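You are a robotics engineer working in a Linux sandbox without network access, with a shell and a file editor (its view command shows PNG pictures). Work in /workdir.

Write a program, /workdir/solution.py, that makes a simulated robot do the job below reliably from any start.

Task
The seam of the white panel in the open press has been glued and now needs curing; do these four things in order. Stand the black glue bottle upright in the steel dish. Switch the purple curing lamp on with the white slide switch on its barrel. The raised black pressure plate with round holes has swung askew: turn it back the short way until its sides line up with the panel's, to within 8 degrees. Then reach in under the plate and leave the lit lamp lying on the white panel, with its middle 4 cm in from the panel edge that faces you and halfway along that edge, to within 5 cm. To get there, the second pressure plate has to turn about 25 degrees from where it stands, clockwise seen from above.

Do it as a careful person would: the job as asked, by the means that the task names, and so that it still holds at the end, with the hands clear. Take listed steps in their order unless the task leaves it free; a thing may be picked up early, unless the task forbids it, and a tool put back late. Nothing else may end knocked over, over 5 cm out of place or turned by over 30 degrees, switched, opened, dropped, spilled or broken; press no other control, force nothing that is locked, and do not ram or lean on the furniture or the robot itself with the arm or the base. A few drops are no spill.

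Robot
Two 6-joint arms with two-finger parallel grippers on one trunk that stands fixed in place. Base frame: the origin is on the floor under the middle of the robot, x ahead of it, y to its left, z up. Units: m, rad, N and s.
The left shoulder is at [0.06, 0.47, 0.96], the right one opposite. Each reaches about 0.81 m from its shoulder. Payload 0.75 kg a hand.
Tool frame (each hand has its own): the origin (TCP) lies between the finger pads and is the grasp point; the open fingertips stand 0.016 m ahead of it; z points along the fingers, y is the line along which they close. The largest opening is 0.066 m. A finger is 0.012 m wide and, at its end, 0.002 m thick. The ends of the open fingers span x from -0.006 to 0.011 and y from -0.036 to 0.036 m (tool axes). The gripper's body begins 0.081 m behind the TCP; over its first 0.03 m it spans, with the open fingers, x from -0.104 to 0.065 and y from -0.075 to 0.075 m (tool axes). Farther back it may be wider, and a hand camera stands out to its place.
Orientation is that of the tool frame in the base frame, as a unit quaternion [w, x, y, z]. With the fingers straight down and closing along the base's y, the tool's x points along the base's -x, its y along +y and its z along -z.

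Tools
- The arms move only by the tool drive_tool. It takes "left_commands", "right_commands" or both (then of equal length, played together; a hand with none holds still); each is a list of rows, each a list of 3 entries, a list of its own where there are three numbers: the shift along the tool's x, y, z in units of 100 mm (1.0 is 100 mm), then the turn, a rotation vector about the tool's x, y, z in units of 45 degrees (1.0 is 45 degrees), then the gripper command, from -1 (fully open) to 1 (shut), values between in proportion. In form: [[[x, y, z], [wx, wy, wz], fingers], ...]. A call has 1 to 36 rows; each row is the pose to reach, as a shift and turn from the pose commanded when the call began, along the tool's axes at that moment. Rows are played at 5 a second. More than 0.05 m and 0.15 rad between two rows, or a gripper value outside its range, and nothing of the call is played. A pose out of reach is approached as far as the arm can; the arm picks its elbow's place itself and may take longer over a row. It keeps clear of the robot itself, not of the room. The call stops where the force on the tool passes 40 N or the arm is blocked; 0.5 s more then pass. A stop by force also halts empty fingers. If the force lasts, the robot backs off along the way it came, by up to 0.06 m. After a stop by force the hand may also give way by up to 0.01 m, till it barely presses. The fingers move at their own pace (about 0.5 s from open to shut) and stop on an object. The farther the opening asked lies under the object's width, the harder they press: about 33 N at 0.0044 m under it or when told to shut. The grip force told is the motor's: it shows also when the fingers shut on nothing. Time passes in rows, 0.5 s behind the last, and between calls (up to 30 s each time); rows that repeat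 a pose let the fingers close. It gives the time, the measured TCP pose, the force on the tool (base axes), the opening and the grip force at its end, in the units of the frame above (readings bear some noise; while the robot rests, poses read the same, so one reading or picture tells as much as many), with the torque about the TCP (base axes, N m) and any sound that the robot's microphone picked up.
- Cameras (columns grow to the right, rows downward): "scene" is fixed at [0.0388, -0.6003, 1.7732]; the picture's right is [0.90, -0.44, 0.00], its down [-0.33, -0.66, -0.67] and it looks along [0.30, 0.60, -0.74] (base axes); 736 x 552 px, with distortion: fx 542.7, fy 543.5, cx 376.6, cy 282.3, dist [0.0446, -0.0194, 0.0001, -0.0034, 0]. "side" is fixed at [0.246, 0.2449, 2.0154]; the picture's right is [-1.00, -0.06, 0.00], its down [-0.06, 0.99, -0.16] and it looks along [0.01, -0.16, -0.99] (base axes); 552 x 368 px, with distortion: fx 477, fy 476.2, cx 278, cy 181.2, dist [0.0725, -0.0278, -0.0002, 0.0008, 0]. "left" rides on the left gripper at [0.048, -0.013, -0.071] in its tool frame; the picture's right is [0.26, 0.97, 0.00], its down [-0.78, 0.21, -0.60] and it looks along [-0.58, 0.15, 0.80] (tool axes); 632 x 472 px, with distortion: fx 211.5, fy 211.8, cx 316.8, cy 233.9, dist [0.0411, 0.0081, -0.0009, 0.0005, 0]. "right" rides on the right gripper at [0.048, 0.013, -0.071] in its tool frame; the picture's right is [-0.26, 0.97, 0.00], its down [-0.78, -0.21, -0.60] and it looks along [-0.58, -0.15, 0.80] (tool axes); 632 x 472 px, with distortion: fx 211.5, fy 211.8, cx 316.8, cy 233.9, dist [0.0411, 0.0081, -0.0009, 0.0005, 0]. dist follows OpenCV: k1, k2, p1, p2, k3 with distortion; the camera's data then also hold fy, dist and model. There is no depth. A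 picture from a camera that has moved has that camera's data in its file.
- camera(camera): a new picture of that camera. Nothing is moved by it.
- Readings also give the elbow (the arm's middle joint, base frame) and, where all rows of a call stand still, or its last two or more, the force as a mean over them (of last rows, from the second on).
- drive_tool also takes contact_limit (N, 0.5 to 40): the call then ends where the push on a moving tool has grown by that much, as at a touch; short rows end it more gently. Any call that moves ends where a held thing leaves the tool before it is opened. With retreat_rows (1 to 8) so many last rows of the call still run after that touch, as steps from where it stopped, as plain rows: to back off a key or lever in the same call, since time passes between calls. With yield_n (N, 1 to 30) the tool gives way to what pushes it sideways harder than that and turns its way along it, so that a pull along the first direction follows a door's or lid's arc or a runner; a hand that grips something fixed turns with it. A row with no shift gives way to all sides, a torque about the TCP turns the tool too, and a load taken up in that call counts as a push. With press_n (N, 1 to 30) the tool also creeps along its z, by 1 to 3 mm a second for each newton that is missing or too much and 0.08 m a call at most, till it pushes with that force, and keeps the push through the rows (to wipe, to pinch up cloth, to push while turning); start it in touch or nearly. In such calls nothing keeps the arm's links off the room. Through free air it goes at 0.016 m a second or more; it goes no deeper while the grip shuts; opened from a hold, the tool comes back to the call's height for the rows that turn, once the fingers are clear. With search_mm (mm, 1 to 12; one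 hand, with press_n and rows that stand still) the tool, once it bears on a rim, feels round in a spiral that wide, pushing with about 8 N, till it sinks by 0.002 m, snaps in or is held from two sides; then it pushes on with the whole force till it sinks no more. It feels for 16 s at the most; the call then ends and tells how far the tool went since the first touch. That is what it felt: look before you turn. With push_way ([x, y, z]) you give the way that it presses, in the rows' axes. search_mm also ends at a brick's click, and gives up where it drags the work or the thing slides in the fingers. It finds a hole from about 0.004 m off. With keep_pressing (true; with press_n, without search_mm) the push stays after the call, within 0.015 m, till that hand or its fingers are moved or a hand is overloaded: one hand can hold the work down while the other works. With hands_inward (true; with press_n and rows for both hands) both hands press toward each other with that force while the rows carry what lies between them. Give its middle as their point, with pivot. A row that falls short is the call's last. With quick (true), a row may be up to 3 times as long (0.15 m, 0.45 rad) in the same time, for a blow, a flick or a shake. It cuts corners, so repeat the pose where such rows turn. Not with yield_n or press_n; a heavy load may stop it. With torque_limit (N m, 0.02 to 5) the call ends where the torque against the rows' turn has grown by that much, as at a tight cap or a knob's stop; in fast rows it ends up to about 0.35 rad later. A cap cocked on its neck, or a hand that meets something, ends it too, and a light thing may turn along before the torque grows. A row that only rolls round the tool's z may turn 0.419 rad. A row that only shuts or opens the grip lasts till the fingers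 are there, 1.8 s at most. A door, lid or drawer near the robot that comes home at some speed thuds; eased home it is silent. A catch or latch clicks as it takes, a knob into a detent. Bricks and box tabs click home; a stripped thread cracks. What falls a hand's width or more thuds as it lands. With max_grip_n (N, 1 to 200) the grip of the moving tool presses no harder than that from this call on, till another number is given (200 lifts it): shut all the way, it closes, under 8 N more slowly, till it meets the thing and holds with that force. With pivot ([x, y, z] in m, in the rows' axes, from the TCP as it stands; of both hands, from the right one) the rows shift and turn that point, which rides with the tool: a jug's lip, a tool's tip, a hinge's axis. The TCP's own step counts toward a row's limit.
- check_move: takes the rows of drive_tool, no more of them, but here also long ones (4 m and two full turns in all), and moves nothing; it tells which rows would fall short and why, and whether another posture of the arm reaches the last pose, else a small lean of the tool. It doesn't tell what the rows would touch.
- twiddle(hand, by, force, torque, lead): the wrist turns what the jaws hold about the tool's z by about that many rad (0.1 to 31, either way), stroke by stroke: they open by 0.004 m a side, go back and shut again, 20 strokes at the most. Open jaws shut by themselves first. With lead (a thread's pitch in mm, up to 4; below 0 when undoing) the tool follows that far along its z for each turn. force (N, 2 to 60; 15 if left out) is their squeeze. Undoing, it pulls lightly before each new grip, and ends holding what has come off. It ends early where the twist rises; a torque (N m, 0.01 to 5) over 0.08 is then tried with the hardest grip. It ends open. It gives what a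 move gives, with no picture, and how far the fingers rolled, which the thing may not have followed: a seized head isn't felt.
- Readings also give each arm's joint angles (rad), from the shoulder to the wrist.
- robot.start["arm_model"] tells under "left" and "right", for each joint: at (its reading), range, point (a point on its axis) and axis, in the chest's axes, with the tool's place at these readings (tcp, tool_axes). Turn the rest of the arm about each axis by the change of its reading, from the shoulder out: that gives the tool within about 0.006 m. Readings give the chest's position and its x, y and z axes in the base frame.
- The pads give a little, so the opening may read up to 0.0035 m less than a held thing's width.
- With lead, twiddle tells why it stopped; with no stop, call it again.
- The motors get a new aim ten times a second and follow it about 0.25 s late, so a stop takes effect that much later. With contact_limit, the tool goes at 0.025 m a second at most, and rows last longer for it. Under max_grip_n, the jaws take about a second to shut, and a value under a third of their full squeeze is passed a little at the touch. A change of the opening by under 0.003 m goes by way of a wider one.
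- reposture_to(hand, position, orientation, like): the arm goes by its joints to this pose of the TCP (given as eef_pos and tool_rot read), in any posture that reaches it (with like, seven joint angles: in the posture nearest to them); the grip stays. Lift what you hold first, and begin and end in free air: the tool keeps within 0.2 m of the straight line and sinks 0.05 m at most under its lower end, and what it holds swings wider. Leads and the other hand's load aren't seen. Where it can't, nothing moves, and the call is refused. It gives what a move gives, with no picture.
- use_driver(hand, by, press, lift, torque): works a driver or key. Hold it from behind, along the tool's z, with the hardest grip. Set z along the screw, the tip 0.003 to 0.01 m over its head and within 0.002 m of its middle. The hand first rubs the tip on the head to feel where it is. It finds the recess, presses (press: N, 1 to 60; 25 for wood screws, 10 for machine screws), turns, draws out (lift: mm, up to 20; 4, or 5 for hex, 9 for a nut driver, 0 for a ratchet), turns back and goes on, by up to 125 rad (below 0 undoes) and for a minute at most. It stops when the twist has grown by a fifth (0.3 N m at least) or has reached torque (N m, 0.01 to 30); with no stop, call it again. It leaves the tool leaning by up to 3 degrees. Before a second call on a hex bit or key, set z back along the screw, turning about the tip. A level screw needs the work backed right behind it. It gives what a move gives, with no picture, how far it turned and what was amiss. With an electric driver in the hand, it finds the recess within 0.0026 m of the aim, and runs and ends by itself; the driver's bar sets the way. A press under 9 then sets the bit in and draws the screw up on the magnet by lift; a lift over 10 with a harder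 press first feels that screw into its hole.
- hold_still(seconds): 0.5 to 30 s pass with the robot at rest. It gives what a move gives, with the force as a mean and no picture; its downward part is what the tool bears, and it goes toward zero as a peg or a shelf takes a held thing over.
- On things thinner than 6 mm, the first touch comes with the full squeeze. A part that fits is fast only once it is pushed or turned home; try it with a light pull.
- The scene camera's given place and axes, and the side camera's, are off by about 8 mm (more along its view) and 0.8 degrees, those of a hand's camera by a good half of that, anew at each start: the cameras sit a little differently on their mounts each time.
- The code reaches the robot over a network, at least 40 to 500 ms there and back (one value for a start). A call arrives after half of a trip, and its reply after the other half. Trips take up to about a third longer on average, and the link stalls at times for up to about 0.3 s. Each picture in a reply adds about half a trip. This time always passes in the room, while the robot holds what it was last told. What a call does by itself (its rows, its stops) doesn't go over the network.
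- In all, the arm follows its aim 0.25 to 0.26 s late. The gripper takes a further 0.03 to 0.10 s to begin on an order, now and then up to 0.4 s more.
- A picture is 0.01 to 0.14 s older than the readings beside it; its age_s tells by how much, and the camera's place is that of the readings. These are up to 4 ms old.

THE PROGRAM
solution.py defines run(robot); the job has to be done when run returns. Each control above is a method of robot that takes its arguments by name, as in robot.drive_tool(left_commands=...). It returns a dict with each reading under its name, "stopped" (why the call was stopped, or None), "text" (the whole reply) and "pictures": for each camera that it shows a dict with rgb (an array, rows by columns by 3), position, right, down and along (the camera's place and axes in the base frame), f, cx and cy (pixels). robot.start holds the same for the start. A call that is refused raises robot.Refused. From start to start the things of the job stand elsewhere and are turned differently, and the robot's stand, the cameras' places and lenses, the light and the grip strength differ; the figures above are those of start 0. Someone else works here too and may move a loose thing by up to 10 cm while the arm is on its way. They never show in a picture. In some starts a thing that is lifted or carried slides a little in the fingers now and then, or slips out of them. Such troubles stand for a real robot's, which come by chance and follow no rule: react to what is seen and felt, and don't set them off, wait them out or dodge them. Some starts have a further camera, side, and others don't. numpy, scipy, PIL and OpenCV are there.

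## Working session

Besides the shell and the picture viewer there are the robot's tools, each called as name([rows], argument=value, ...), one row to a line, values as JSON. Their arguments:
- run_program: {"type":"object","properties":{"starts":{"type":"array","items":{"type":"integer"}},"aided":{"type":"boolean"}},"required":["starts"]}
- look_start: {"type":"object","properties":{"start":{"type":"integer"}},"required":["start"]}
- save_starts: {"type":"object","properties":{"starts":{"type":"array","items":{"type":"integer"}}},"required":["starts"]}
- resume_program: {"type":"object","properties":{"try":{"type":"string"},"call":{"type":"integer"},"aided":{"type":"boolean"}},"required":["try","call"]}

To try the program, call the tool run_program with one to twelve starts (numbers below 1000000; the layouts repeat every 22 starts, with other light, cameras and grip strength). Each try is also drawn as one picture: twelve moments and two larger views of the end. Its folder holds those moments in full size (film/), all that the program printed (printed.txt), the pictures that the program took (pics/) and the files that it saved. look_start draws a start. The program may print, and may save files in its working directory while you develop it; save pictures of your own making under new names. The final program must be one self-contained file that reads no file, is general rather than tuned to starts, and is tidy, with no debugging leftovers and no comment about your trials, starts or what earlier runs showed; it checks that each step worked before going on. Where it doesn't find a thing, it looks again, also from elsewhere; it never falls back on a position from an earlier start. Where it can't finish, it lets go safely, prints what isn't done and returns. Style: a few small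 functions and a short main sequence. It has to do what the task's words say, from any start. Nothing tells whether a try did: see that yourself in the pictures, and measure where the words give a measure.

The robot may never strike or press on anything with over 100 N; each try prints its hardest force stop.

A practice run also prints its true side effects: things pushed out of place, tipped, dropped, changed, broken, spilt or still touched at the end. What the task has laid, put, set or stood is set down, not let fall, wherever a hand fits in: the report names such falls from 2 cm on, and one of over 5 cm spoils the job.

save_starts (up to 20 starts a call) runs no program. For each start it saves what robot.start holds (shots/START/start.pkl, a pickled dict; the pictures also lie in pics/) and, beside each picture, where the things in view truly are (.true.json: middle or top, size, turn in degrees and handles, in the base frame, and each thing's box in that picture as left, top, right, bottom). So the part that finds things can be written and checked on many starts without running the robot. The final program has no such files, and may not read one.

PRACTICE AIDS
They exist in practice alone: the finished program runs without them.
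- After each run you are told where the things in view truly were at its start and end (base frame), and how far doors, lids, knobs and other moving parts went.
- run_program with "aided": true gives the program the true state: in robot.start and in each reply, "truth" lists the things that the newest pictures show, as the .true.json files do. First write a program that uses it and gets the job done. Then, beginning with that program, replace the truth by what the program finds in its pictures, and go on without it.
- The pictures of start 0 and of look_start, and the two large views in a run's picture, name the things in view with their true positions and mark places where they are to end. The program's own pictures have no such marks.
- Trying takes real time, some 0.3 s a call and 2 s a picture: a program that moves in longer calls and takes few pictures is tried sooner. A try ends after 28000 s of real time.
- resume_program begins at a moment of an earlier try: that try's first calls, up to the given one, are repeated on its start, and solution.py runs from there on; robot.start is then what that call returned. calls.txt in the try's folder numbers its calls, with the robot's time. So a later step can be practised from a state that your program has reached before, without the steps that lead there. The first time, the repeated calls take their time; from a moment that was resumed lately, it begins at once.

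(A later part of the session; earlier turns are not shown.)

```bash
cd /workdir/dev; cat p3_vision.py p4_kin.py
```

```text
# ---------------------------------------------------------------- vision


class View:
    """An undistorted picture with its camera's pose in the base frame."""

    def __init__(self, picture):
        lens = np.array([[picture["f"], 0, picture["cx"]], [0, picture.get("fy", picture["f"]), picture["cy"]], [0, 0, 1]])
        distortion = np.array(picture.get("dist", np.zeros(5)), float)
        self.size = picture["rgb"].shape[1::-1]
        self.lens = cv2.getOptimalNewCameraMatrix(lens, distortion, self.size, 0)[0]
        rgb = cv2.undistort(np.ascontiguousarray(picture["rgb"]), lens, distortion, None, self.lens).astype(np.float32)
        self.rgb = rgb / np.percentile(rgb.reshape(-1, 3), 96, axis=0).astype(np.float32)
        self.grey = cv2.GaussianBlur(np.sqrt(self.rgb.mean(2)), (0, 0), 0.7)
        red, green, blue = cv2.split(cv2.GaussianBlur(self.rgb, (0, 0), 1))
        self.purple = ((blue > 1.35 * green + 0.02) & (red > 0.85 * green)).astype(np.float32)
        self.pose = np.eye(4)
        self.pose[:3] = np.c_[picture["right"], picture["down"], picture["along"], picture["position"]]
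        self.gradients = {}

    def pixels(self, points):
        """Pixels of points given in the camera's frame."""
        return (points @ self.lens[:2].T) / np.maximum(points[..., 2:], 1e-3)

    def rays(self, pixels):
        return np.c_[pixels, np.ones(len(pixels))] @ inv(self.lens).T

    def shows(self, pixels, border=3):
        return ((pixels > border) & (pixels < np.subtract(self.size, border + 1))).all(-1)

    def gradient(self, blur):
        """Brightness gradient at a scale, its length saturating at 1."""
        if blur not in self.gradients:
            smooth = cv2.GaussianBlur(self.grey, (0, 0), blur)
            raw = np.dstack([cv2.Sobel(smooth, -1, 1, 0), cv2.Sobel(smooth, -1, 0, 1)]) * blur * 0.3
            self.gradients[blur] = raw / np.sqrt((raw ** 2).sum(2, keepdims=True) + 0.01)
        return self.gradients[blur]


def sample(image, pixels):
    """Image values at a two-dimensional array of pixels."""
    return cv2.remap(image, pixels.astype(np.float32), None, cv2.INTER_LINEAR)


def first_hits(scene, rays):
    """Depth, shade and identity of what camera rays meet in a list of (body, pose in the camera's frame)."""
    depth, shade, label = np.full(len(rays), np.inf), np.full(len(rays), GREY), np.full(len(rays), -1)
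    for index, (body, frame) in enumerate(scene):
        reach, part = body.cast(inv(frame)[:3, 3], rays @ frame[:3, :3])
        nearer = reach < depth
        depth[nearer], shade[nearer], label[nearer] = reach[nearer], body.shades[part[nearer]], 100 * index + part[nearer]
    return depth, shade, label


def outline(view, scene, used):
    """Visible silhouette points of the first `used` bodies: body index, point, picture normal, expected contrast."""
    found = []
    for index, (body, frame) in enumerate(scene[:used]):
        to_eye = inv(frame)[:3, 3] - body.points
        rim = (body.normals_a * to_eye).sum(1) * (body.normals_b * to_eye).sum(1) < 0
        points = apply(frame, body.points)
        pixels = view.pixels(points)
        keep = np.flatnonzero(rim & view.shows(pixels) & (points[:, 2] > 0.01) & ~np.isnan(body.shades[body.part]))
        keep = keep[np.unique(np.c_[pixels[keep] // 4, body.part[keep]], axis=0, return_index=True)[1]]
        along, out = (view.pixels(points[keep] + 1e-4 * way[keep] @ frame[:3, :3].T) - pixels[keep]
                      for way in (body.tangents, body.normals_a + body.normals_b))
        normals = unit(along[:, ::-1] * [1, -1])
        normals *= np.sign((normals * out).sum(1))[:, None]
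        found.append((np.full(len(keep), index), body.points[keep], normals, pixels[keep], points[keep, 2], 100 * index + body.part[keep]))
    owner, points, normals, pixels, depth, label = map(np.concatenate, zip(*found))
    _, inner, seen = first_hits(scene, view.rays(pixels - 0.3 * normals))
    behind, outer, _ = first_hits(scene, view.rays(pixels + 2 * normals))
    shiny = (inner == SHINY) | (outer == SHINY)
    keep = (seen == label) & (behind > depth - 0.02) & ~np.isnan(outer) & (shiny | (abs(outer - inner) > 0.3))
    return owner[keep], points[keep], normals[keep], np.where(shiny, 0, np.sign(outer - inner))[keep]


class Match:
    """The outline that a parametrised scene shows in one view; `layout(x)` lists (body, pose in the camera's frame)."""

    def __init__(self, view, layout, used, x):
        self.view = view
        owner, points, self.normals, self.contrast = outline(view, layout(x), used)

        def pixels(values):
            frames = np.array([frame for _, frame in layout(values)[:used]])[owner]
            return view.pixels(np.einsum("nij,nj->ni", frames[:, :3, :3], points) + frames[:, :3, 3])

        self.pixels, self.motion = slopes(pixels, x)
        self.across = np.einsum("ni,nij->nj", self.normals, self.motion)

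    def scores(self, steps, blur):
        """How well the outline lies on the picture's edges after each of many parameter steps."""
        some = slice(None, None, 1 + len(self.pixels) // 200)
        moved = self.pixels[some] + (steps @ self.motion[some].reshape(-1, steps.shape[1]).T).reshape(len(steps), -1, 2)
        rise = np.einsum("kni,ni->kn", sample(self.view.gradient(blur), moved), self.normals[some].astype(np.float32))
        return (np.where(self.contrast[some] == 0, rise, np.maximum(rise * self.contrast[some], 0)) ** 2).sum(1)

    def edges(self, step, reach):
        """Offset of the best edge along each normal within `reach` pixels, and its strength from 0 to 1."""
        offsets = np.arange(-reach - 1, reach + 1.1, 0.5)
        line = (self.pixels + self.motion @ step)[:, None] + offsets[:, None] * self.normals[:, None]
        sideways = self.normals[:, None, ::-1] * [1.5, -1.5]
        profile = sum(sample(self.view.grey, line + k * sideways) for k in (-1, 0, 1)) / 3
        rise, offsets = profile[:, 4:] - profile[:, :-4], offsets[2:-2]
        rise = np.where(self.contrast[:, None] == 0, abs(rise), rise * self.contrast[:, None])
        best = np.argmax(rise * np.exp(-0.5 * (offsets / reach) ** 2), 1).clip(1, len(offsets) - 2)
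        before, peak, after = (rise[np.arange(len(best)), best + k] for k in (-1, 0, 1))
        between = np.clip(0.5 * (before - after) / np.minimum(before - 2 * peak + after, -1e-6), -1, 1)
        strength = np.clip((peak - 0.015) / 0.04, 0, 1) * (peak >= np.maximum(before, after))
        return offsets[best] + 0.5 * between, strength


def rough_fit(match, spread, effort=60):
    """Random search for the parameter step that lays the outline on the picture; gives step and score."""
    if len(match.pixels) < 8:
        return np.zeros(len(spread)), 0.0
    random, root = np.random.default_rng(0), np.linalg.cholesky(spread)
    tries = random.normal(size=(100 * effort, len(spread))) * 1.2
    for blur, scatter in ((4, 0.3), (2.5, 0.15), (1.5, 0.07), (1.5, 0)):
        scores = match.scores(tries @ root.T, blur) - 0.5 * (tries ** 2).sum(1)
        best = tries[np.argsort(-scores)[:effort]]
        tries = np.vstack([best, np.repeat(best, 30, 0) + random.normal(size=(30 * effort, len(spread))) * scatter])
    return root @ best[0], scores.max()


def fine_fit(view, layout, used, x, prior, spread, reaches=(6, 4, 3)):
    """Robust least-squares fit of a scene's parameters to the edges in a view.

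    Gives the parameters, their covariance, and the number and share of outline points found on an edge.
    """
    for reach in reaches:
        match, step = Match(view, layout, used, x), np.zeros(len(x))
        if not len(match.pixels):
            return x, spread, 0, 0.0
        for _ in range(3):
            offsets, strength = match.edges(step, reach)
            weighted = match.across.T * strength / (1 + (3 * offsets / reach) ** 2) ** 2 / (0.6 * reach) ** 2
            information = weighted @ match.across + inv(spread)
            step += np.linalg.solve(information, weighted @ offsets + inv(spread) @ (prior - x - step))
        x = x + step
    found = strength * (abs(offsets) < 1.5)
    return x, inv(information), found.sum(), found.mean()

# ---------------------------------------------------------------- kinematics

SHOULDER, UPPER, FORE, HAND = np.array([0.06, 0.47, 0.96]), np.array([0.05955, 0.0, 0.3]), 0.3, 0.2
TOOL_AXES = pose(turn=(0, np.pi / 2, 0))
LOWEST, HIGHEST = np.array([-2.6, -1.8, 0.2, -3.03, 0.1, -3.03]), np.array([2.6, 1.2, 2.95, 3.03, 2.17, 3.03])
HOME = np.array([-0.5, -0.45, 1.7, 0.0, 1.75, 0.0])


def spin(axis, angles):
    """Poses that turn about a coordinate axis."""
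    i, j = (axis + 1) % 3, (axis + 2) % 3
    result = np.tile(np.eye(4), np.shape(angles) + (1, 1))
    result[..., i, i] = result[..., j, j] = np.cos(angles)
    result[..., j, i], result[..., i, j] = np.sin(angles), -np.sin(angles)
    return result


def aim(point, yaw, pitch, roll=0.0):
    """Tool poses from the fingers' heading, their dip below the horizontal and their roll."""
    result = spin(2, yaw) @ spin(1, pitch) @ spin(0, roll) @ TOOL_AXES
    result = result + np.zeros(np.shape(point)[:-1] + (4, 4))
    result[..., :3, 3] = point
    return result


def links(joints):
    """Poses of upper arm, forearm and tool in the shoulder's frame."""
    waist, shoulder, elbow, twist, wrist, roll = np.moveaxis(joints, -1, 0)
    upper = spin(2, waist) @ spin(1, shoulder)
    fore = upper @ pose(UPPER) @ spin(1, elbow - np.pi / 2)
    return upper, fore, fore @ pose((FORE, 0, 0)) @ spin(0, twist) @ spin(1, wrist) @ spin(0, roll) @ pose((HAND, 0, 0)) @ TOOL_AXES


def solve(tool):
    """Joints for tool poses in the shoulder's frame; NaN where out of reach."""
    x, y, z = np.moveaxis(tool[..., :3, 3] - HAND * tool[..., :3, 2], -1, 0)
    waist, out, length = np.arctan2(y, x), np.hypot(x, y), np.linalg.norm(UPPER)
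    span = np.hypot(out, z)
    cosine = (length ** 2 + span ** 2 - FORE ** 2) / (2 * length * span)
    lean = np.arctan2(out, z) - np.arccos(np.where(cosine < 1, cosine, np.nan))
    dip = np.arctan2(length * np.cos(lean) - z, out - length * np.sin(lean))
    shoulder = lean - np.arctan2(UPPER[0], UPPER[2])
    rest = spin(1, -dip) @ spin(2, -waist) @ tool @ TOOL_AXES.T
    return np.stack([waist, shoulder, dip - shoulder + np.pi / 2, np.arctan2(rest[..., 1, 0], -rest[..., 2, 0]),
                     np.arccos(rest[..., 0, 0].clip(-1, 1)), np.arctan2(rest[..., 0, 1], rest[..., 0, 2])], -1)


def hand_parts(opening):
    return [(FINGER, pose((0, opening / 2, 0))), (OTHER_FINGER, pose((0, -opening / 2, 0))), (PALM, np.eye(4)), (LENS, np.eye(4))]
```

```bash
cd /workdir/dev; cat p5_arm.py p6_find.py
```

```text
# ---------------------------------------------------------------- the arms

OPEN, AMPLE = 0.066, 0.03
RANDOM, JOINT_SCALE = np.random.default_rng(0), np.array([0.25, 0.3, 0.25, 0.4, 0.3, 0.4])
FRICTION = np.array([0.002, 0.011, 0.007, 0.003, 0.004, 0.004])
ERROR_SPREAD = np.diag([0.03, 0.025, 0.025, 0.06, 0.03, 0.035, 0.008, 0.008]) ** 2
DRIFT_SPREAD = ERROR_SPREAD * [1, 1, 1, 1, 1, 1, 0, 0]
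MOUNT_SPREAD = np.diag([0.004, 0.004, 0.008, 0.005, 0.005, 0.005]) ** 2


class Setback(Exception):
    """A step did not go as planned and has to be looked at again."""


def gap(points, scene):
    """Least distance from each set of points to a list of (body, pose)."""
    flat = points.reshape(-1, 3)
    distances = [SOLID.get(body, body).distance(apply(inv(frame), flat), AMPLE) for body, frame in scene]
    return np.min(distances, 0).reshape(points.shape[:2]).min(1)


def seen_from(camera, scene):
    to_camera = inv(camera)
    return [(body, to_camera @ frame) for body, frame in scene]


def raised(frames, height):
    return pose(height * UP) @ frames


def backed(tools, distance):
    return tools @ pose((0, 0, -distance))


def shortest_way(nodes, passable):
    """Waypoints from the first node to the second: a chain of short passable legs, then straightened. None if none."""
    costs, checked = cdist(nodes / JOINT_SCALE, nodes / JOINT_SCALE) ** 2 + 0.02, set()
    for _ in range(150):
        after, way = dijkstra(costs, indices=1, return_predecessors=True)[1], [0]
        while after[way[-1]] >= 0:
            way.append(after[way[-1]])
        if way[-1] != 1:
            return None
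        legs = set(zip(way, way[1:])) - checked
        blocked = [(a, b) for a, b in legs if not passable(nodes[a], nodes[b])]
        checked |= legs - set(blocked)
        for a, b in blocked:
            costs[a, b] = costs[b, a] = np.inf
        if not blocked:
            result = [way.pop(0)]
            while way:
                way = way[next((k for k in range(len(way) - 1, 0, -1) if passable(nodes[result[-1]], nodes[way[k]])), 0):]
                result.append(way.pop(0))
            return list(nodes[result])


class Arm:
    """One arm. Its poses are true ones in the press's frame; `places` maps each known body to its pose there.

    `errors` holds what the joint readings are off by, then the shift of the robot's base from where it was thought to be.
    """

    def __init__(self, robot, name, places):
        self.robot, self.name, self.places, self.side = robot, name, places, 1 if name == "left" else -1
        self.errors, self.spread, self.calibrated = np.zeros(8), ERROR_SPREAD, False
        self.fingers, self.held, self.other, self.trail = OPEN, None, None, np.zeros((0, 6))
        self.read(robot.start)
        self.command, self.slack, self.friction = self.reading, np.zeros(6), FRICTION
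        self.mount = self.calibrated_mount(View(robot.start["pictures"][name]))

    def read(self, reply):
        mirror = -self.side
        self.reading = np.delete(reply[self.name + "_joint angles"], 2) * [mirror, 1, 1, mirror, 1, mirror]
        self.opening = reply[self.name + "_opening"]

    def base(self, errors):
        return flat_pose(*errors[6:8]) @ self.places[STAND]

    @property
    def shoulder(self):
        return self.base(self.errors) @ pose(SHOULDER * [1, self.side, 1])

    @property
    def joints(self):
        return self.reading + self.errors[:6]

    def tool(self, joints=None):
        return self.shoulder @ links(self.joints if joints is None else joints)[2]

    def reach(self, tools):
        return solve(inv(self.shoulder) @ tools)

    def bodies(self):
        upper, fore, tool = self.shoulder @ np.array(links(self.joints))
        return [(body, tool @ frame) for body, frame in hand_parts(self.opening)] + [(FOREARM, fore), (UPPER_ARM, upper)]

    def calibrated_mount(self, view):
        """The hand camera's pose on the tool, corrected by where it shows the fingers."""
        stated, fingers = inv(self.tool()) @ self.places[STAND] @ view.pose, hand_parts(self.opening)[:2]

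        def layout(x):
            return seen_from(stated @ small_pose(x), fingers)

        x = rough_fit(Match(view, layout, 2, np.zeros(6)), MOUNT_SPREAD)[0]
        x += rough_fit(Match(view, layout, 2, x), MOUNT_SPREAD / 4)[0]
        return stated @ small_pose(fine_fit(view, layout, 2, x, np.zeros(6), MOUNT_SPREAD, (8, 6, 4, 3, 2))[0])

    def look(self):
        """Take a picture, and correct the arm's errors by where it shows the press and the robot's stand."""
        view = View(self.robot.camera(camera=self.name)["pictures"][self.name])
        near = seen_from(self.mount, hand_parts(self.opening)[:2] + ([self.held] if self.held else []))
        rest = [item for item in self.places.items() if item[0] not in (PRESS, STAND, PLATE)] + self.other.bodies()

        def layout(x):
            camera = self.base(x) @ pose(SHOULDER * [1, self.side, 1]) @ links(self.reading + x[:6])[2] @ self.mount
            fixed = [(PRESS, np.eye(4)), (STAND, self.base(x)), (PLATE, self.places[PLATE] @ spin(2, x[8]))]
            return seen_from(camera, fixed + rest) + near

        x = prior = np.r_[self.errors, 0]
        spread = block_diag(self.spread, 0.03 ** 2)
        for scale in (1, 1 / 9):
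            x = x + rough_fit(Match(view, layout, 3, x), spread * scale)[0]
        x, spread, found, share = fine_fit(view, layout, 3, x, prior, spread, (6, 4, 3, 3))
        before = self.tool()
        if found > (30 if self.calibrated else 80) and share > 0.45:
            self.errors, self.spread, self.calibrated = x[:8], spread[:8, :8] + 0.002 * DRIFT_SPREAD, True
        view.pose, view.hiders = self.tool() @ self.mount, self.bodies()[:2] + self.other.bodies()
        debug("look", self, view, before, found, share)
        return view

    def clearance(self, joints, opening=None, held=None, touching=(), floor=None):
        """Free space around the arm in each posture; being near a joint's limit counts as being near a body.

        Fingers and the held thing may meet the bodies in `touching`, and a support at height `floor`.
        """
        frames, held = np.array(links(joints)), held or self.held
        wrist_out = np.linalg.norm(frames[2, :, :2, 3] - HAND * frames[2, :, :2, 2], axis=1)
        result = np.minimum(0.1 * np.minimum(joints - LOWEST, HIGHEST - joints).min(1), wrist_out - 0.1)
        result = np.where(result > 0, result, -1.0)
        grasping = hand_parts(self.opening if opening is None else opening)[:2] + ([held] if held else [])
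        tips = np.vstack([apply(frame, body.skin) for body, frame in grasping])
        scene = [item for item in self.places.items() if not held or item[0] is not held[0]] + self.other.bodies()
        valid = np.flatnonzero(result > 0)
        for some in (valid[first:first + 200] for first in range(0, len(valid), 200)):
            upper, fore, tool = self.shoulder @ frames[:, some]
            soft = apply(tool, tips)
            if held:
                result[some] = np.minimum(result[some], (tool @ held[1])[:, 0, 3] - TABLE_EDGE - 0.005)
            if floor is not None:
                soft[..., 2][(soft[..., 2] > floor - 0.008) & (soft[..., 2] < floor + AMPLE)] = floor + AMPLE
            hard = np.hstack([apply(tool, PALM.skin), apply(tool, LENS.skin), apply(fore, FOREARM.skin), apply(upper, UPPER_ARM.skin)])
            result[some] = np.min([result[some], gap(hard, scene), gap(soft, [item for item in scene if item[0] not in touching])], 0)
        return result

    def room(self, *tools, **contact):
        """The least clearance over several arrays of tool poses that are passed in turn."""
        joints = self.reach(np.array(tools))
        steady = (abs(np.diff(joints, axis=0)) < 0.8).all((0, 2))
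        return np.where(steady, np.min([self.clearance(some, **contact) for some in joints], 0), -1.0)

    def drive(self, commands):
        """Play commanded postures as rows."""
        steps = inv(links(self.command)[2]) @ links(np.array(commands))[2]
        grip = 1 - 2 * self.fingers / OPEN
        rows = [[(10 * six[:3]).tolist(), (six[3:] * 4 / np.pi).tolist(), grip] for six in map(pose_vector, steps)]
        reply = self.robot.drive_tool(**{self.name + "_commands": rows})
        self.read(reply)
        self.command = commands[-1]
        if reply["stopped"]:
            self.command, self.slack = self.reading, np.zeros(6)
            raise Setback(f"the {self.name} arm was stopped: {reply['stopped']}")

    def follow(self, path, pace):
        """Move through postures, each joint's command leading by the friction that holds it back."""
        path = np.vstack([self.joints, path])
        tools = links(path)[2]
        turns = Rotation.from_matrix(np.swapaxes(tools[:-1, :3, :3], 1, 2) @ tools[1:, :3, :3]).magnitude()
        shifts = np.linalg.norm(np.diff(tools[:, :3, 3], axis=0), axis=1)
        lengths = np.max([shifts, 0.3 * turns, 0.3 * abs(np.diff(path, axis=0)).max(1)], 0)
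        along = np.r_[0, np.cumsum(lengths / pace)]
        marks = np.linspace(0, along[-1], int(along[-1]) + 2)
        path = np.transpose([np.interp(marks, along, joint) for joint in path.T])
        lead, commands = self.command - path[0] - self.friction * self.slack, []
        for before, after in zip(path, path[1:]):
            self.slack = np.clip(self.slack + (after - before) / 0.001, -1, 1)
            commands.append(after + lead + self.friction * self.slack)
        self.spread = self.spread + 0.02 * min(lengths.sum(), 1) * DRIFT_SPREAD
        for first in range(0, len(commands), 24):
            self.drive(commands[first:first + 24])

    def glide(self, tool, pace=0.012):
        """Move the tool along a straight line."""
        start = self.tool()
        shift, turn = np.split(pose_vector(inv(start) @ tool), 2)
        path = self.reach(np.array([start @ pose(shift * part, turn * part) for part in np.linspace(0.1, 1, 10)]))
        if not (abs(np.diff(np.vstack([self.joints, path]), axis=0)) < 0.3).all():
            raise Setback(f"the {self.name} arm cannot follow a straight line there")
        self.follow(path, pace)

    def miss(self, tool):
        """How far the tool is from a pose, a turn counting by its effect a hand's length away."""
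        return np.linalg.norm(pose_vector(inv(self.tool()) @ tool) * [1, 1, 1, 0.1, 0.1, 0.1])

    def settle(self, tool, tolerance=0.002):
        """Glide to a pose in free air and work off what is left of the way, learning the joints' friction."""
        for count in range(5):
            if self.miss(tool) < tolerance:
                break
            slack, start = self.slack, self.joints
            self.glide(tool)
            turned_back = (slack * self.slack < -0.9) & ((self.joints - start) * self.slack > 0.001)
            short = (self.reach(tool) - self.joints) * self.slack
            self.friction = np.clip(self.friction + 0.35 * turned_back * short, 0.3 * FRICTION, 1.6 * FRICTION)
        debug("settle", self, tool, count)

    def feel(self, tool, way, excess, beyond):
        """Creep along a line through a pose until the command leads by `excess`; says whether the tool met something."""
        def passed():
            return (self.tool() - tool)[:3, 3] @ way

        lead = 0.0
        while lead < excess and passed() < beyond:
            aimed = passed() + 0.005
            self.glide(pose(aimed * way) @ tool)
            lead = lead + aimed - passed() if aimed - passed() > 0.002 else 0.0
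        debug("down", self, tool[:3, 3], lead)
        return lead >= excess

    def grip(self, opening):
        if opening != self.fingers:
            self.fingers = opening
            self.drive([self.command] * 4)

    def waypoints(self, start, goal, count):
        """Random postures between two others: half scattered in the joints, half in the tool's place and heading."""
        def between(step, scatter, groups):
            shares = RANDOM.uniform(-0.3, 1.3, (count, 3)).clip(0, 1)[:, groups]
            return shares * step + RANDOM.normal(size=shares.shape) * scatter * RANDOM.uniform(0.1, 1.5, (count, 1))

        first, last = self.tool(start), self.tool(goal)
        step = np.r_[(last - first)[:3, 3], pose_vector(last @ inv(first))[3:]]
        steps, tools = between(step, [0.05, 0.06, 0.03, 0.08, 0.08, 0.4], [0, 0, 1, 2, 2, 2]), np.tile(first, (count, 1, 1))
        tools[:, :3, :3] = Rotation.from_rotvec(steps[:, 3:]).as_matrix() @ first[:3, :3]
        tools[:, :3, 3] += steps[:, :3]
        return RANDOM.permutation(np.vstack([self.reach(tools), start + between(goal - start, JOINT_SCALE, [0] * 6)]))

    def route(self, start, goal, **contact):
        """Postures along a clear way between two others, as roomy as can be found; a held bottle stays about upright."""
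        ends, held = np.array([start, goal]), contact.get("held") or self.held
        end_tools, end_room = self.tool(ends), self.clearance(ends, **contact)[:, None]
        axis = held[1][:3, 2] if held and held[0] is BOTTLE else np.zeros(3)

        def clear(joints, margin):
            tools = self.tool(joints)
            away = np.nan_to_num(np.linalg.norm(tools[:, :3, 3] - end_tools[:, None, :3, 3], axis=2))
            needed = np.minimum(margin, (np.maximum(end_room, -0.03) - 0.003 + 5 * margin * away).min(0))
            return (self.clearance(joints, **contact) > needed) & (tools[:, 2, :3] @ axis > min(end_tools[:, 2, :3] @ axis) - 0.06)

        def line(a, b, margin):
            return np.linspace(a, b, int(abs((b - a) / JOINT_SCALE).max() / max(margin, 0.008) / 8) + 3)

        for margin, count in ((0.022, 0), (0.022, 400), (0.014, 600), (0.008, 1000), (0.003, 1000)):
            nodes = np.vstack([self.trail, self.waypoints(start, goal, count)]) if count else ends[:0]
            nodes = np.vstack([ends, nodes[clear(nodes, margin)][:500] if count else nodes])
            way = shortest_way(nodes, lambda a, b: clear(line(a, b, margin)[1:-1], margin).all())
            if way:
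                debug("route", self, margin, way)
                self.trail = np.vstack(way + [self.trail])[:60]
                return np.vstack([line(a, b, 0.01) for a, b in zip(way, way[1:])])
        raise Setback(f"no free way for the {self.name} arm")

    def go(self, goal, share=1.0, **contact):
        """Move toward a posture by a clear way, slowly where it is narrow."""
        way = self.route(self.joints, goal, **contact)
        way = way[:int(share * len(way))]
        self.follow(way, np.clip(self.clearance(way, **contact), 0.01, 0.02 if self.held else 0.03))

    def park(self):
        home = HOME * [self.side, 1, 1, 1, 1, 1]
        if abs(self.joints - home).max() > 0.15:
            self.go(home)


# ---------------------------------------------------------------- finding things

PLATE_ASKEW = np.radians(25)
BOTTLE_LYING = pose((-0.06, 0, 0.0224), (0, np.pi / 2, 0))


def choices(*values):
    """Every combination of the values, one array for each list."""
    return np.array(list(itertools.product(*values)), float).T


def fit_press(view, hiders):
    """Search a fixed camera's picture for the press: quality of the fit, pose in the base frame, turn of the plate."""
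    still = seen_from(view.pose, hiders)
    spread = np.diag([0.025, 0.025, 0.03, 0.04, 0.006, 0.006, 0.009, 0.008, 0.008, 0.008]) ** 2

    def layout(x):
        base = small_pose(x[4:]) @ inv(view.pose)
        press = base @ flat_pose(x[0], x[1], 0, x[2])
        return [(PRESS, press), (PLATE, press @ spin(2, x[3])), (STAND, base)] + still

    tried, fits = [], []
    for ahead, left in choices(np.arange(0.45, 0.72, 0.065), np.arange(-0.33, 0.3, 0.065)).T:
        anchor = np.r_[ahead, left, 0, PLATE_ASKEW, np.zeros(6)]
        step, score = rough_fit(Match(view, layout, 2, anchor), spread, 8)
        tried.append((score, anchor + step))
    for _, x in sorted(tried, key=lambda item: -item[0])[:4]:
        prior = np.r_[x[:2], 0, PLATE_ASKEW, np.zeros(6)]
        x, left_open, _, _ = fine_fit(view, layout, 2, x, prior, spread, (10, 8, 6, 4))
        x += rough_fit(Match(view, layout, 3, x), left_open)[0]
        x, _, found, share = fine_fit(view, layout, 3, x, prior, spread)
        fits.append((found * (share - 0.4), flat_pose(x[0], x[1], 0, x[2]), x[3]))
    return max(fits, key=lambda fit: fit[0])


def locate(view, body, frame, leeway, scene, inner=np.eye(4), penalty=1.0):
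    """Fit a body that sits at `inner` in a frame whose likely error along and about its axes is `leeway`.

    Gives the body's pose and the evidence for it: outline points on edges less those that miss.
    """
    start, others, spread = inv(view.pose) @ frame, seen_from(view.pose, scene), np.diag(leeway) ** 2

    def layout(x):
        return [(body, start @ small_pose(x) @ inner)] + others

    x = rough_fit(Match(view, layout, 1, np.zeros(6)), spread, 20)[0]
    x, _, found, share = fine_fit(view, layout, 1, x, np.zeros(6), 4 * spread, (6, 4, 3, 3))
    return frame @ small_pose(x) @ inner, found * (1 + penalty - penalty / max(share, 0.1))


def shades(view, image, body, frame, scene):
    """The median of an image over each part of a body in a view; NaN for the parts it does not show."""
    scene = seen_from(view.pose, [(body, frame)] + scene)
    pixels = view.pixels(apply(scene[0][1], body.skin))
    corners = np.clip([pixels.min(0), pixels.max(0)], 0, np.subtract(view.size, 1))
    pixels = np.random.default_rng(0).uniform(*corners, (2000, 2))
    label, values = first_hits(scene, view.rays(pixels))[2], sample(image, pixels[None])[0]
    return [np.median(values[label == part]) if (label == part).sum() > 8 else np.nan for part in range(len(body.parts))]


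def table_lattice(pitch, turns):
    x, y, yaw = choices(np.arange(-0.27, 0.08, pitch), np.arange(-0.4, 0.44, pitch), np.arange(turns) * 2 * np.pi / turns)
    frames = spin(2, yaw)
    frames[:, :3, 3] = np.c_[x, y, np.full(len(x), TABLE_Z)]
    return frames[PRESS.distance(frames[:, :3, 3] + 0.04 * UP, AMPLE) > 0.01]


def levelled(frame, height):
    return flat_pose(frame[0, 3], frame[1, 3], height, yaw_of(frame))


def find_dish(view, scene, *_):
    """The dish's pose from a vote of fine edges along its rim and floor circles, or None."""
    x, y = np.mgrid[-0.36:0.16:0.002, -0.48:0.52:0.002]
    ring = np.add.outer(np.arange(-44, 45), 1j * np.arange(-44, 45)) * 0.002
    detail, votes = view.grey - cv2.GaussianBlur(view.grey, (0, 0), 1.5), 0
    for radius, height in ((0.073, 0.042), (0.063, DISH_FLOOR)):
        points = apply(inv(view.pose), np.dstack([x, y, np.full(x.shape, TABLE_Z + height)]))
        coarse = points[2::4, 2::4]
        free = first_hits(seen_from(view.pose, scene), coarse.reshape(-1, 3))[0].reshape(coarse.shape[:2]) > 1
        free = cv2.resize(cv2.erode(np.float32(free & view.shows(view.pixels(coarse))), None), x.shape[::-1])
        top = sample(detail, view.pixels(points))
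        slope = (cv2.Sobel(top, -1, 0, 1) + 1j * cv2.Sobel(top, -1, 1, 0)) / 8
        weight = np.exp(-((abs(ring) - radius) / 0.002) ** 2)
        kernel = weight / weight.sum() * np.exp(-2j * np.angle(ring))
        votes = votes + fftconvolve(free * slope ** 2 / (abs(slope) ** 2 + 1e-5), kernel, "same").real
    best = np.argmax(votes * ((x > -0.28) & (abs(y - 0.01) < 0.43)))
    debug("dish", votes.flat[best])
    return flat_pose(x.flat[best], y.flat[best], TABLE_Z) if votes.flat[best] > 0.7 else None


def bottle_guesses(view, scene, inner, turns):
    """The spots on the table where the bottle's outline best lies on the picture's edges."""
    frames, others, tried = table_lattice(0.04, turns), seen_from(view.pose, scene), []
    spread = np.diag([0.02, 0.02, 0.01 * turns]) ** 2
    middles = apply(inv(view.pose) @ frames @ inner, 0.06 * UP)[:, 0]
    for frame in frames[view.shows(view.pixels(middles), -20) & (first_hits(others, middles)[0] > 0.9)]:
        start = inv(view.pose) @ frame
        match = Match(view, lambda x: [(BOTTLE, start @ flat_pose(x[0], x[1], 0, x[2]) @ inner)] + others, 1, np.zeros(3))
        step, score = rough_fit(match, spread, 4)
        tried.append((score / (min(len(match.pixels), 200) + 30), frame @ flat_pose(step[0], step[1], 0, step[2])))
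    return [(frame, inner) for _, frame in sorted(tried, key=lambda item: -item[0])[:6]]


def find_bottle(view, scene, last, widely):
    """The bottle's pose, near where it last was or else anywhere on the table, or None."""
    def best_of(guesses):
        fits = [(None, 14)]
        for guess, inner in guesses:
            frame, evidence = locate(view, BOTTLE, guess, (0.006, 0.006, 0.001, 0.01, 0.01, 0.06), scene, inner, 0.6)
            foot, _, shoulder, _, cap = shades(view, view.grey, BOTTLE, frame, scene)
            if shoulder < 0.63 and not foot > 0.72 and (foot < 0.72 if np.isnan(cap) else cap > shoulder + 0.14):
                fits.append((frame, evidence))
        debug("bottle", len(guesses), sorted(round(fit[1]) for fit in fits[1:])[::-1])
        return max(fits, key=lambda fit: fit[1])[0]

    scene = [item for item in scene if item[0] is not DISH]
    found = None
    if last is not None and last[2, 2] > 0.7:
        found = best_of([(levelled(last, last[2, 3]), np.eye(4))])
    elif last is not None:
        middle = apply(last, 0.06 * UP)[0]
        found = best_of([(flat_pose(middle[0], middle[1], TABLE_Z, np.arctan2(last[1, 2], last[0, 2])), BOTTLE_LYING)])
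    for inner, turns in ((np.eye(4), 1), (BOTTLE_LYING, 12)):
        if found is None and widely:
            found = best_of(bottle_guesses(view, scene, inner, turns))
    return found


def purple_share(view, frames):
    """How much of the lamp's barrel would show purple at each pose, less the purple beyond its ends."""
    along = np.r_[np.linspace(-0.07, 0.035, 12), -0.095, 0.06]
    points = apply(inv(view.pose) @ frames, np.c_[along, 0 * along, 0 * along + 0.013])
    return sample(view.purple, view.pixels(points)) @ np.r_[np.full(12, 1 / 12), -0.15, -0.15]


def switch_slide(view, lamp, scene):
    """How far the switch is slid, from 0 to 1, by where white shows on the purple barrel; NaN if the view does not tell."""
    ends = [seen_from(view.pose, [(SWITCH, lamp @ flat_pose(SWITCH_OFF + slide, 0)), (LAMP, lamp)] + scene) for slide in (0, SWITCH_TRAVEL)]
    corners = view.pixels(np.vstack([apply(end[0][1], SWITCH.skin) for end in ends]))
    pixels = np.random.default_rng(0).uniform(corners.min(0), corners.max(0), (1500, 2))
    off, on = (first_hits(end, view.rays(pixels))[2] for end in ends)
    telling = (np.minimum(off, on) == 0) & (np.maximum(off, on) == 100) & view.shows(pixels)
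    if telling.mean() * np.ptp(corners, axis=0).prod() < 100:
        return np.nan
    return ((sample(view.purple, pixels[None])[0] < 0.5) == (on == 0))[telling].mean()


def find_lamp(view, scene, last, widely):
    """The lamp's pose, near where it last was or else anywhere on the table, or None."""
    def best_of(guesses):
        fits = []
        for guess in guesses:
            for end in (np.eye(4), flat_pose(-0.0365, 0, 0, np.pi)):
                frame, evidence = locate(view, LAMP, guess @ end, (0.006, 0.006, 0.001, 0.01, 0.005, 0.06), scene)
                if shades(view, view.purple, LAMP, frame, scene)[0] > 0.5 and not shades(view, view.grey, LAMP, frame, scene)[2] > 0.75:
                    as_before = last is not None and np.linalg.norm((frame - last)[:3, 3]) < 0.015
                    switch = frame @ flat_pose(SWITCH_OFF + SWITCH_TRAVEL / 2, 0)
                    white_switch = shades(view, view.purple, SWITCH, switch, scene + [(LAMP, frame)])[0] < 0.5
                    fits.append((frame, evidence * (1 + 0.4 * white_switch) + 8 * as_before))
        debug("lamp", sorted(round(fit[1]) for fit in fits)[::-1])
        frame, evidence = max(fits, key=lambda fit: fit[1], default=(None, 0))
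        rivals = [rival for other, rival in fits if other[:3, 0] @ frame[:3, 0] < 0]
        return frame if evidence > max(rivals + [12]) + 12 else None

    found = None if last is None else best_of([levelled(last, PANEL_Z if last[2, 3] > 0.9 else TABLE_Z)])
    if found is None and widely:
        frames = table_lattice(0.012, 30)
        shares = np.concatenate([purple_share(view, some) for some in np.array_split(frames, 4)])
        found = best_of([frames[index] for index in np.argsort(-shares)[:5] if shares[index] > 0.4])
    return found


def find_plate(view, scene, last, _):
    """The pressure plate's pose, or None."""
    frame, evidence = locate(view, PLATE, last, (0.001, 0.001, 0.001, 0.002, 0.002, 0.1), scene)
    debug("plate", evidence, frame)
    return spin(2, yaw_of(frame)) if evidence > 25 else None
```

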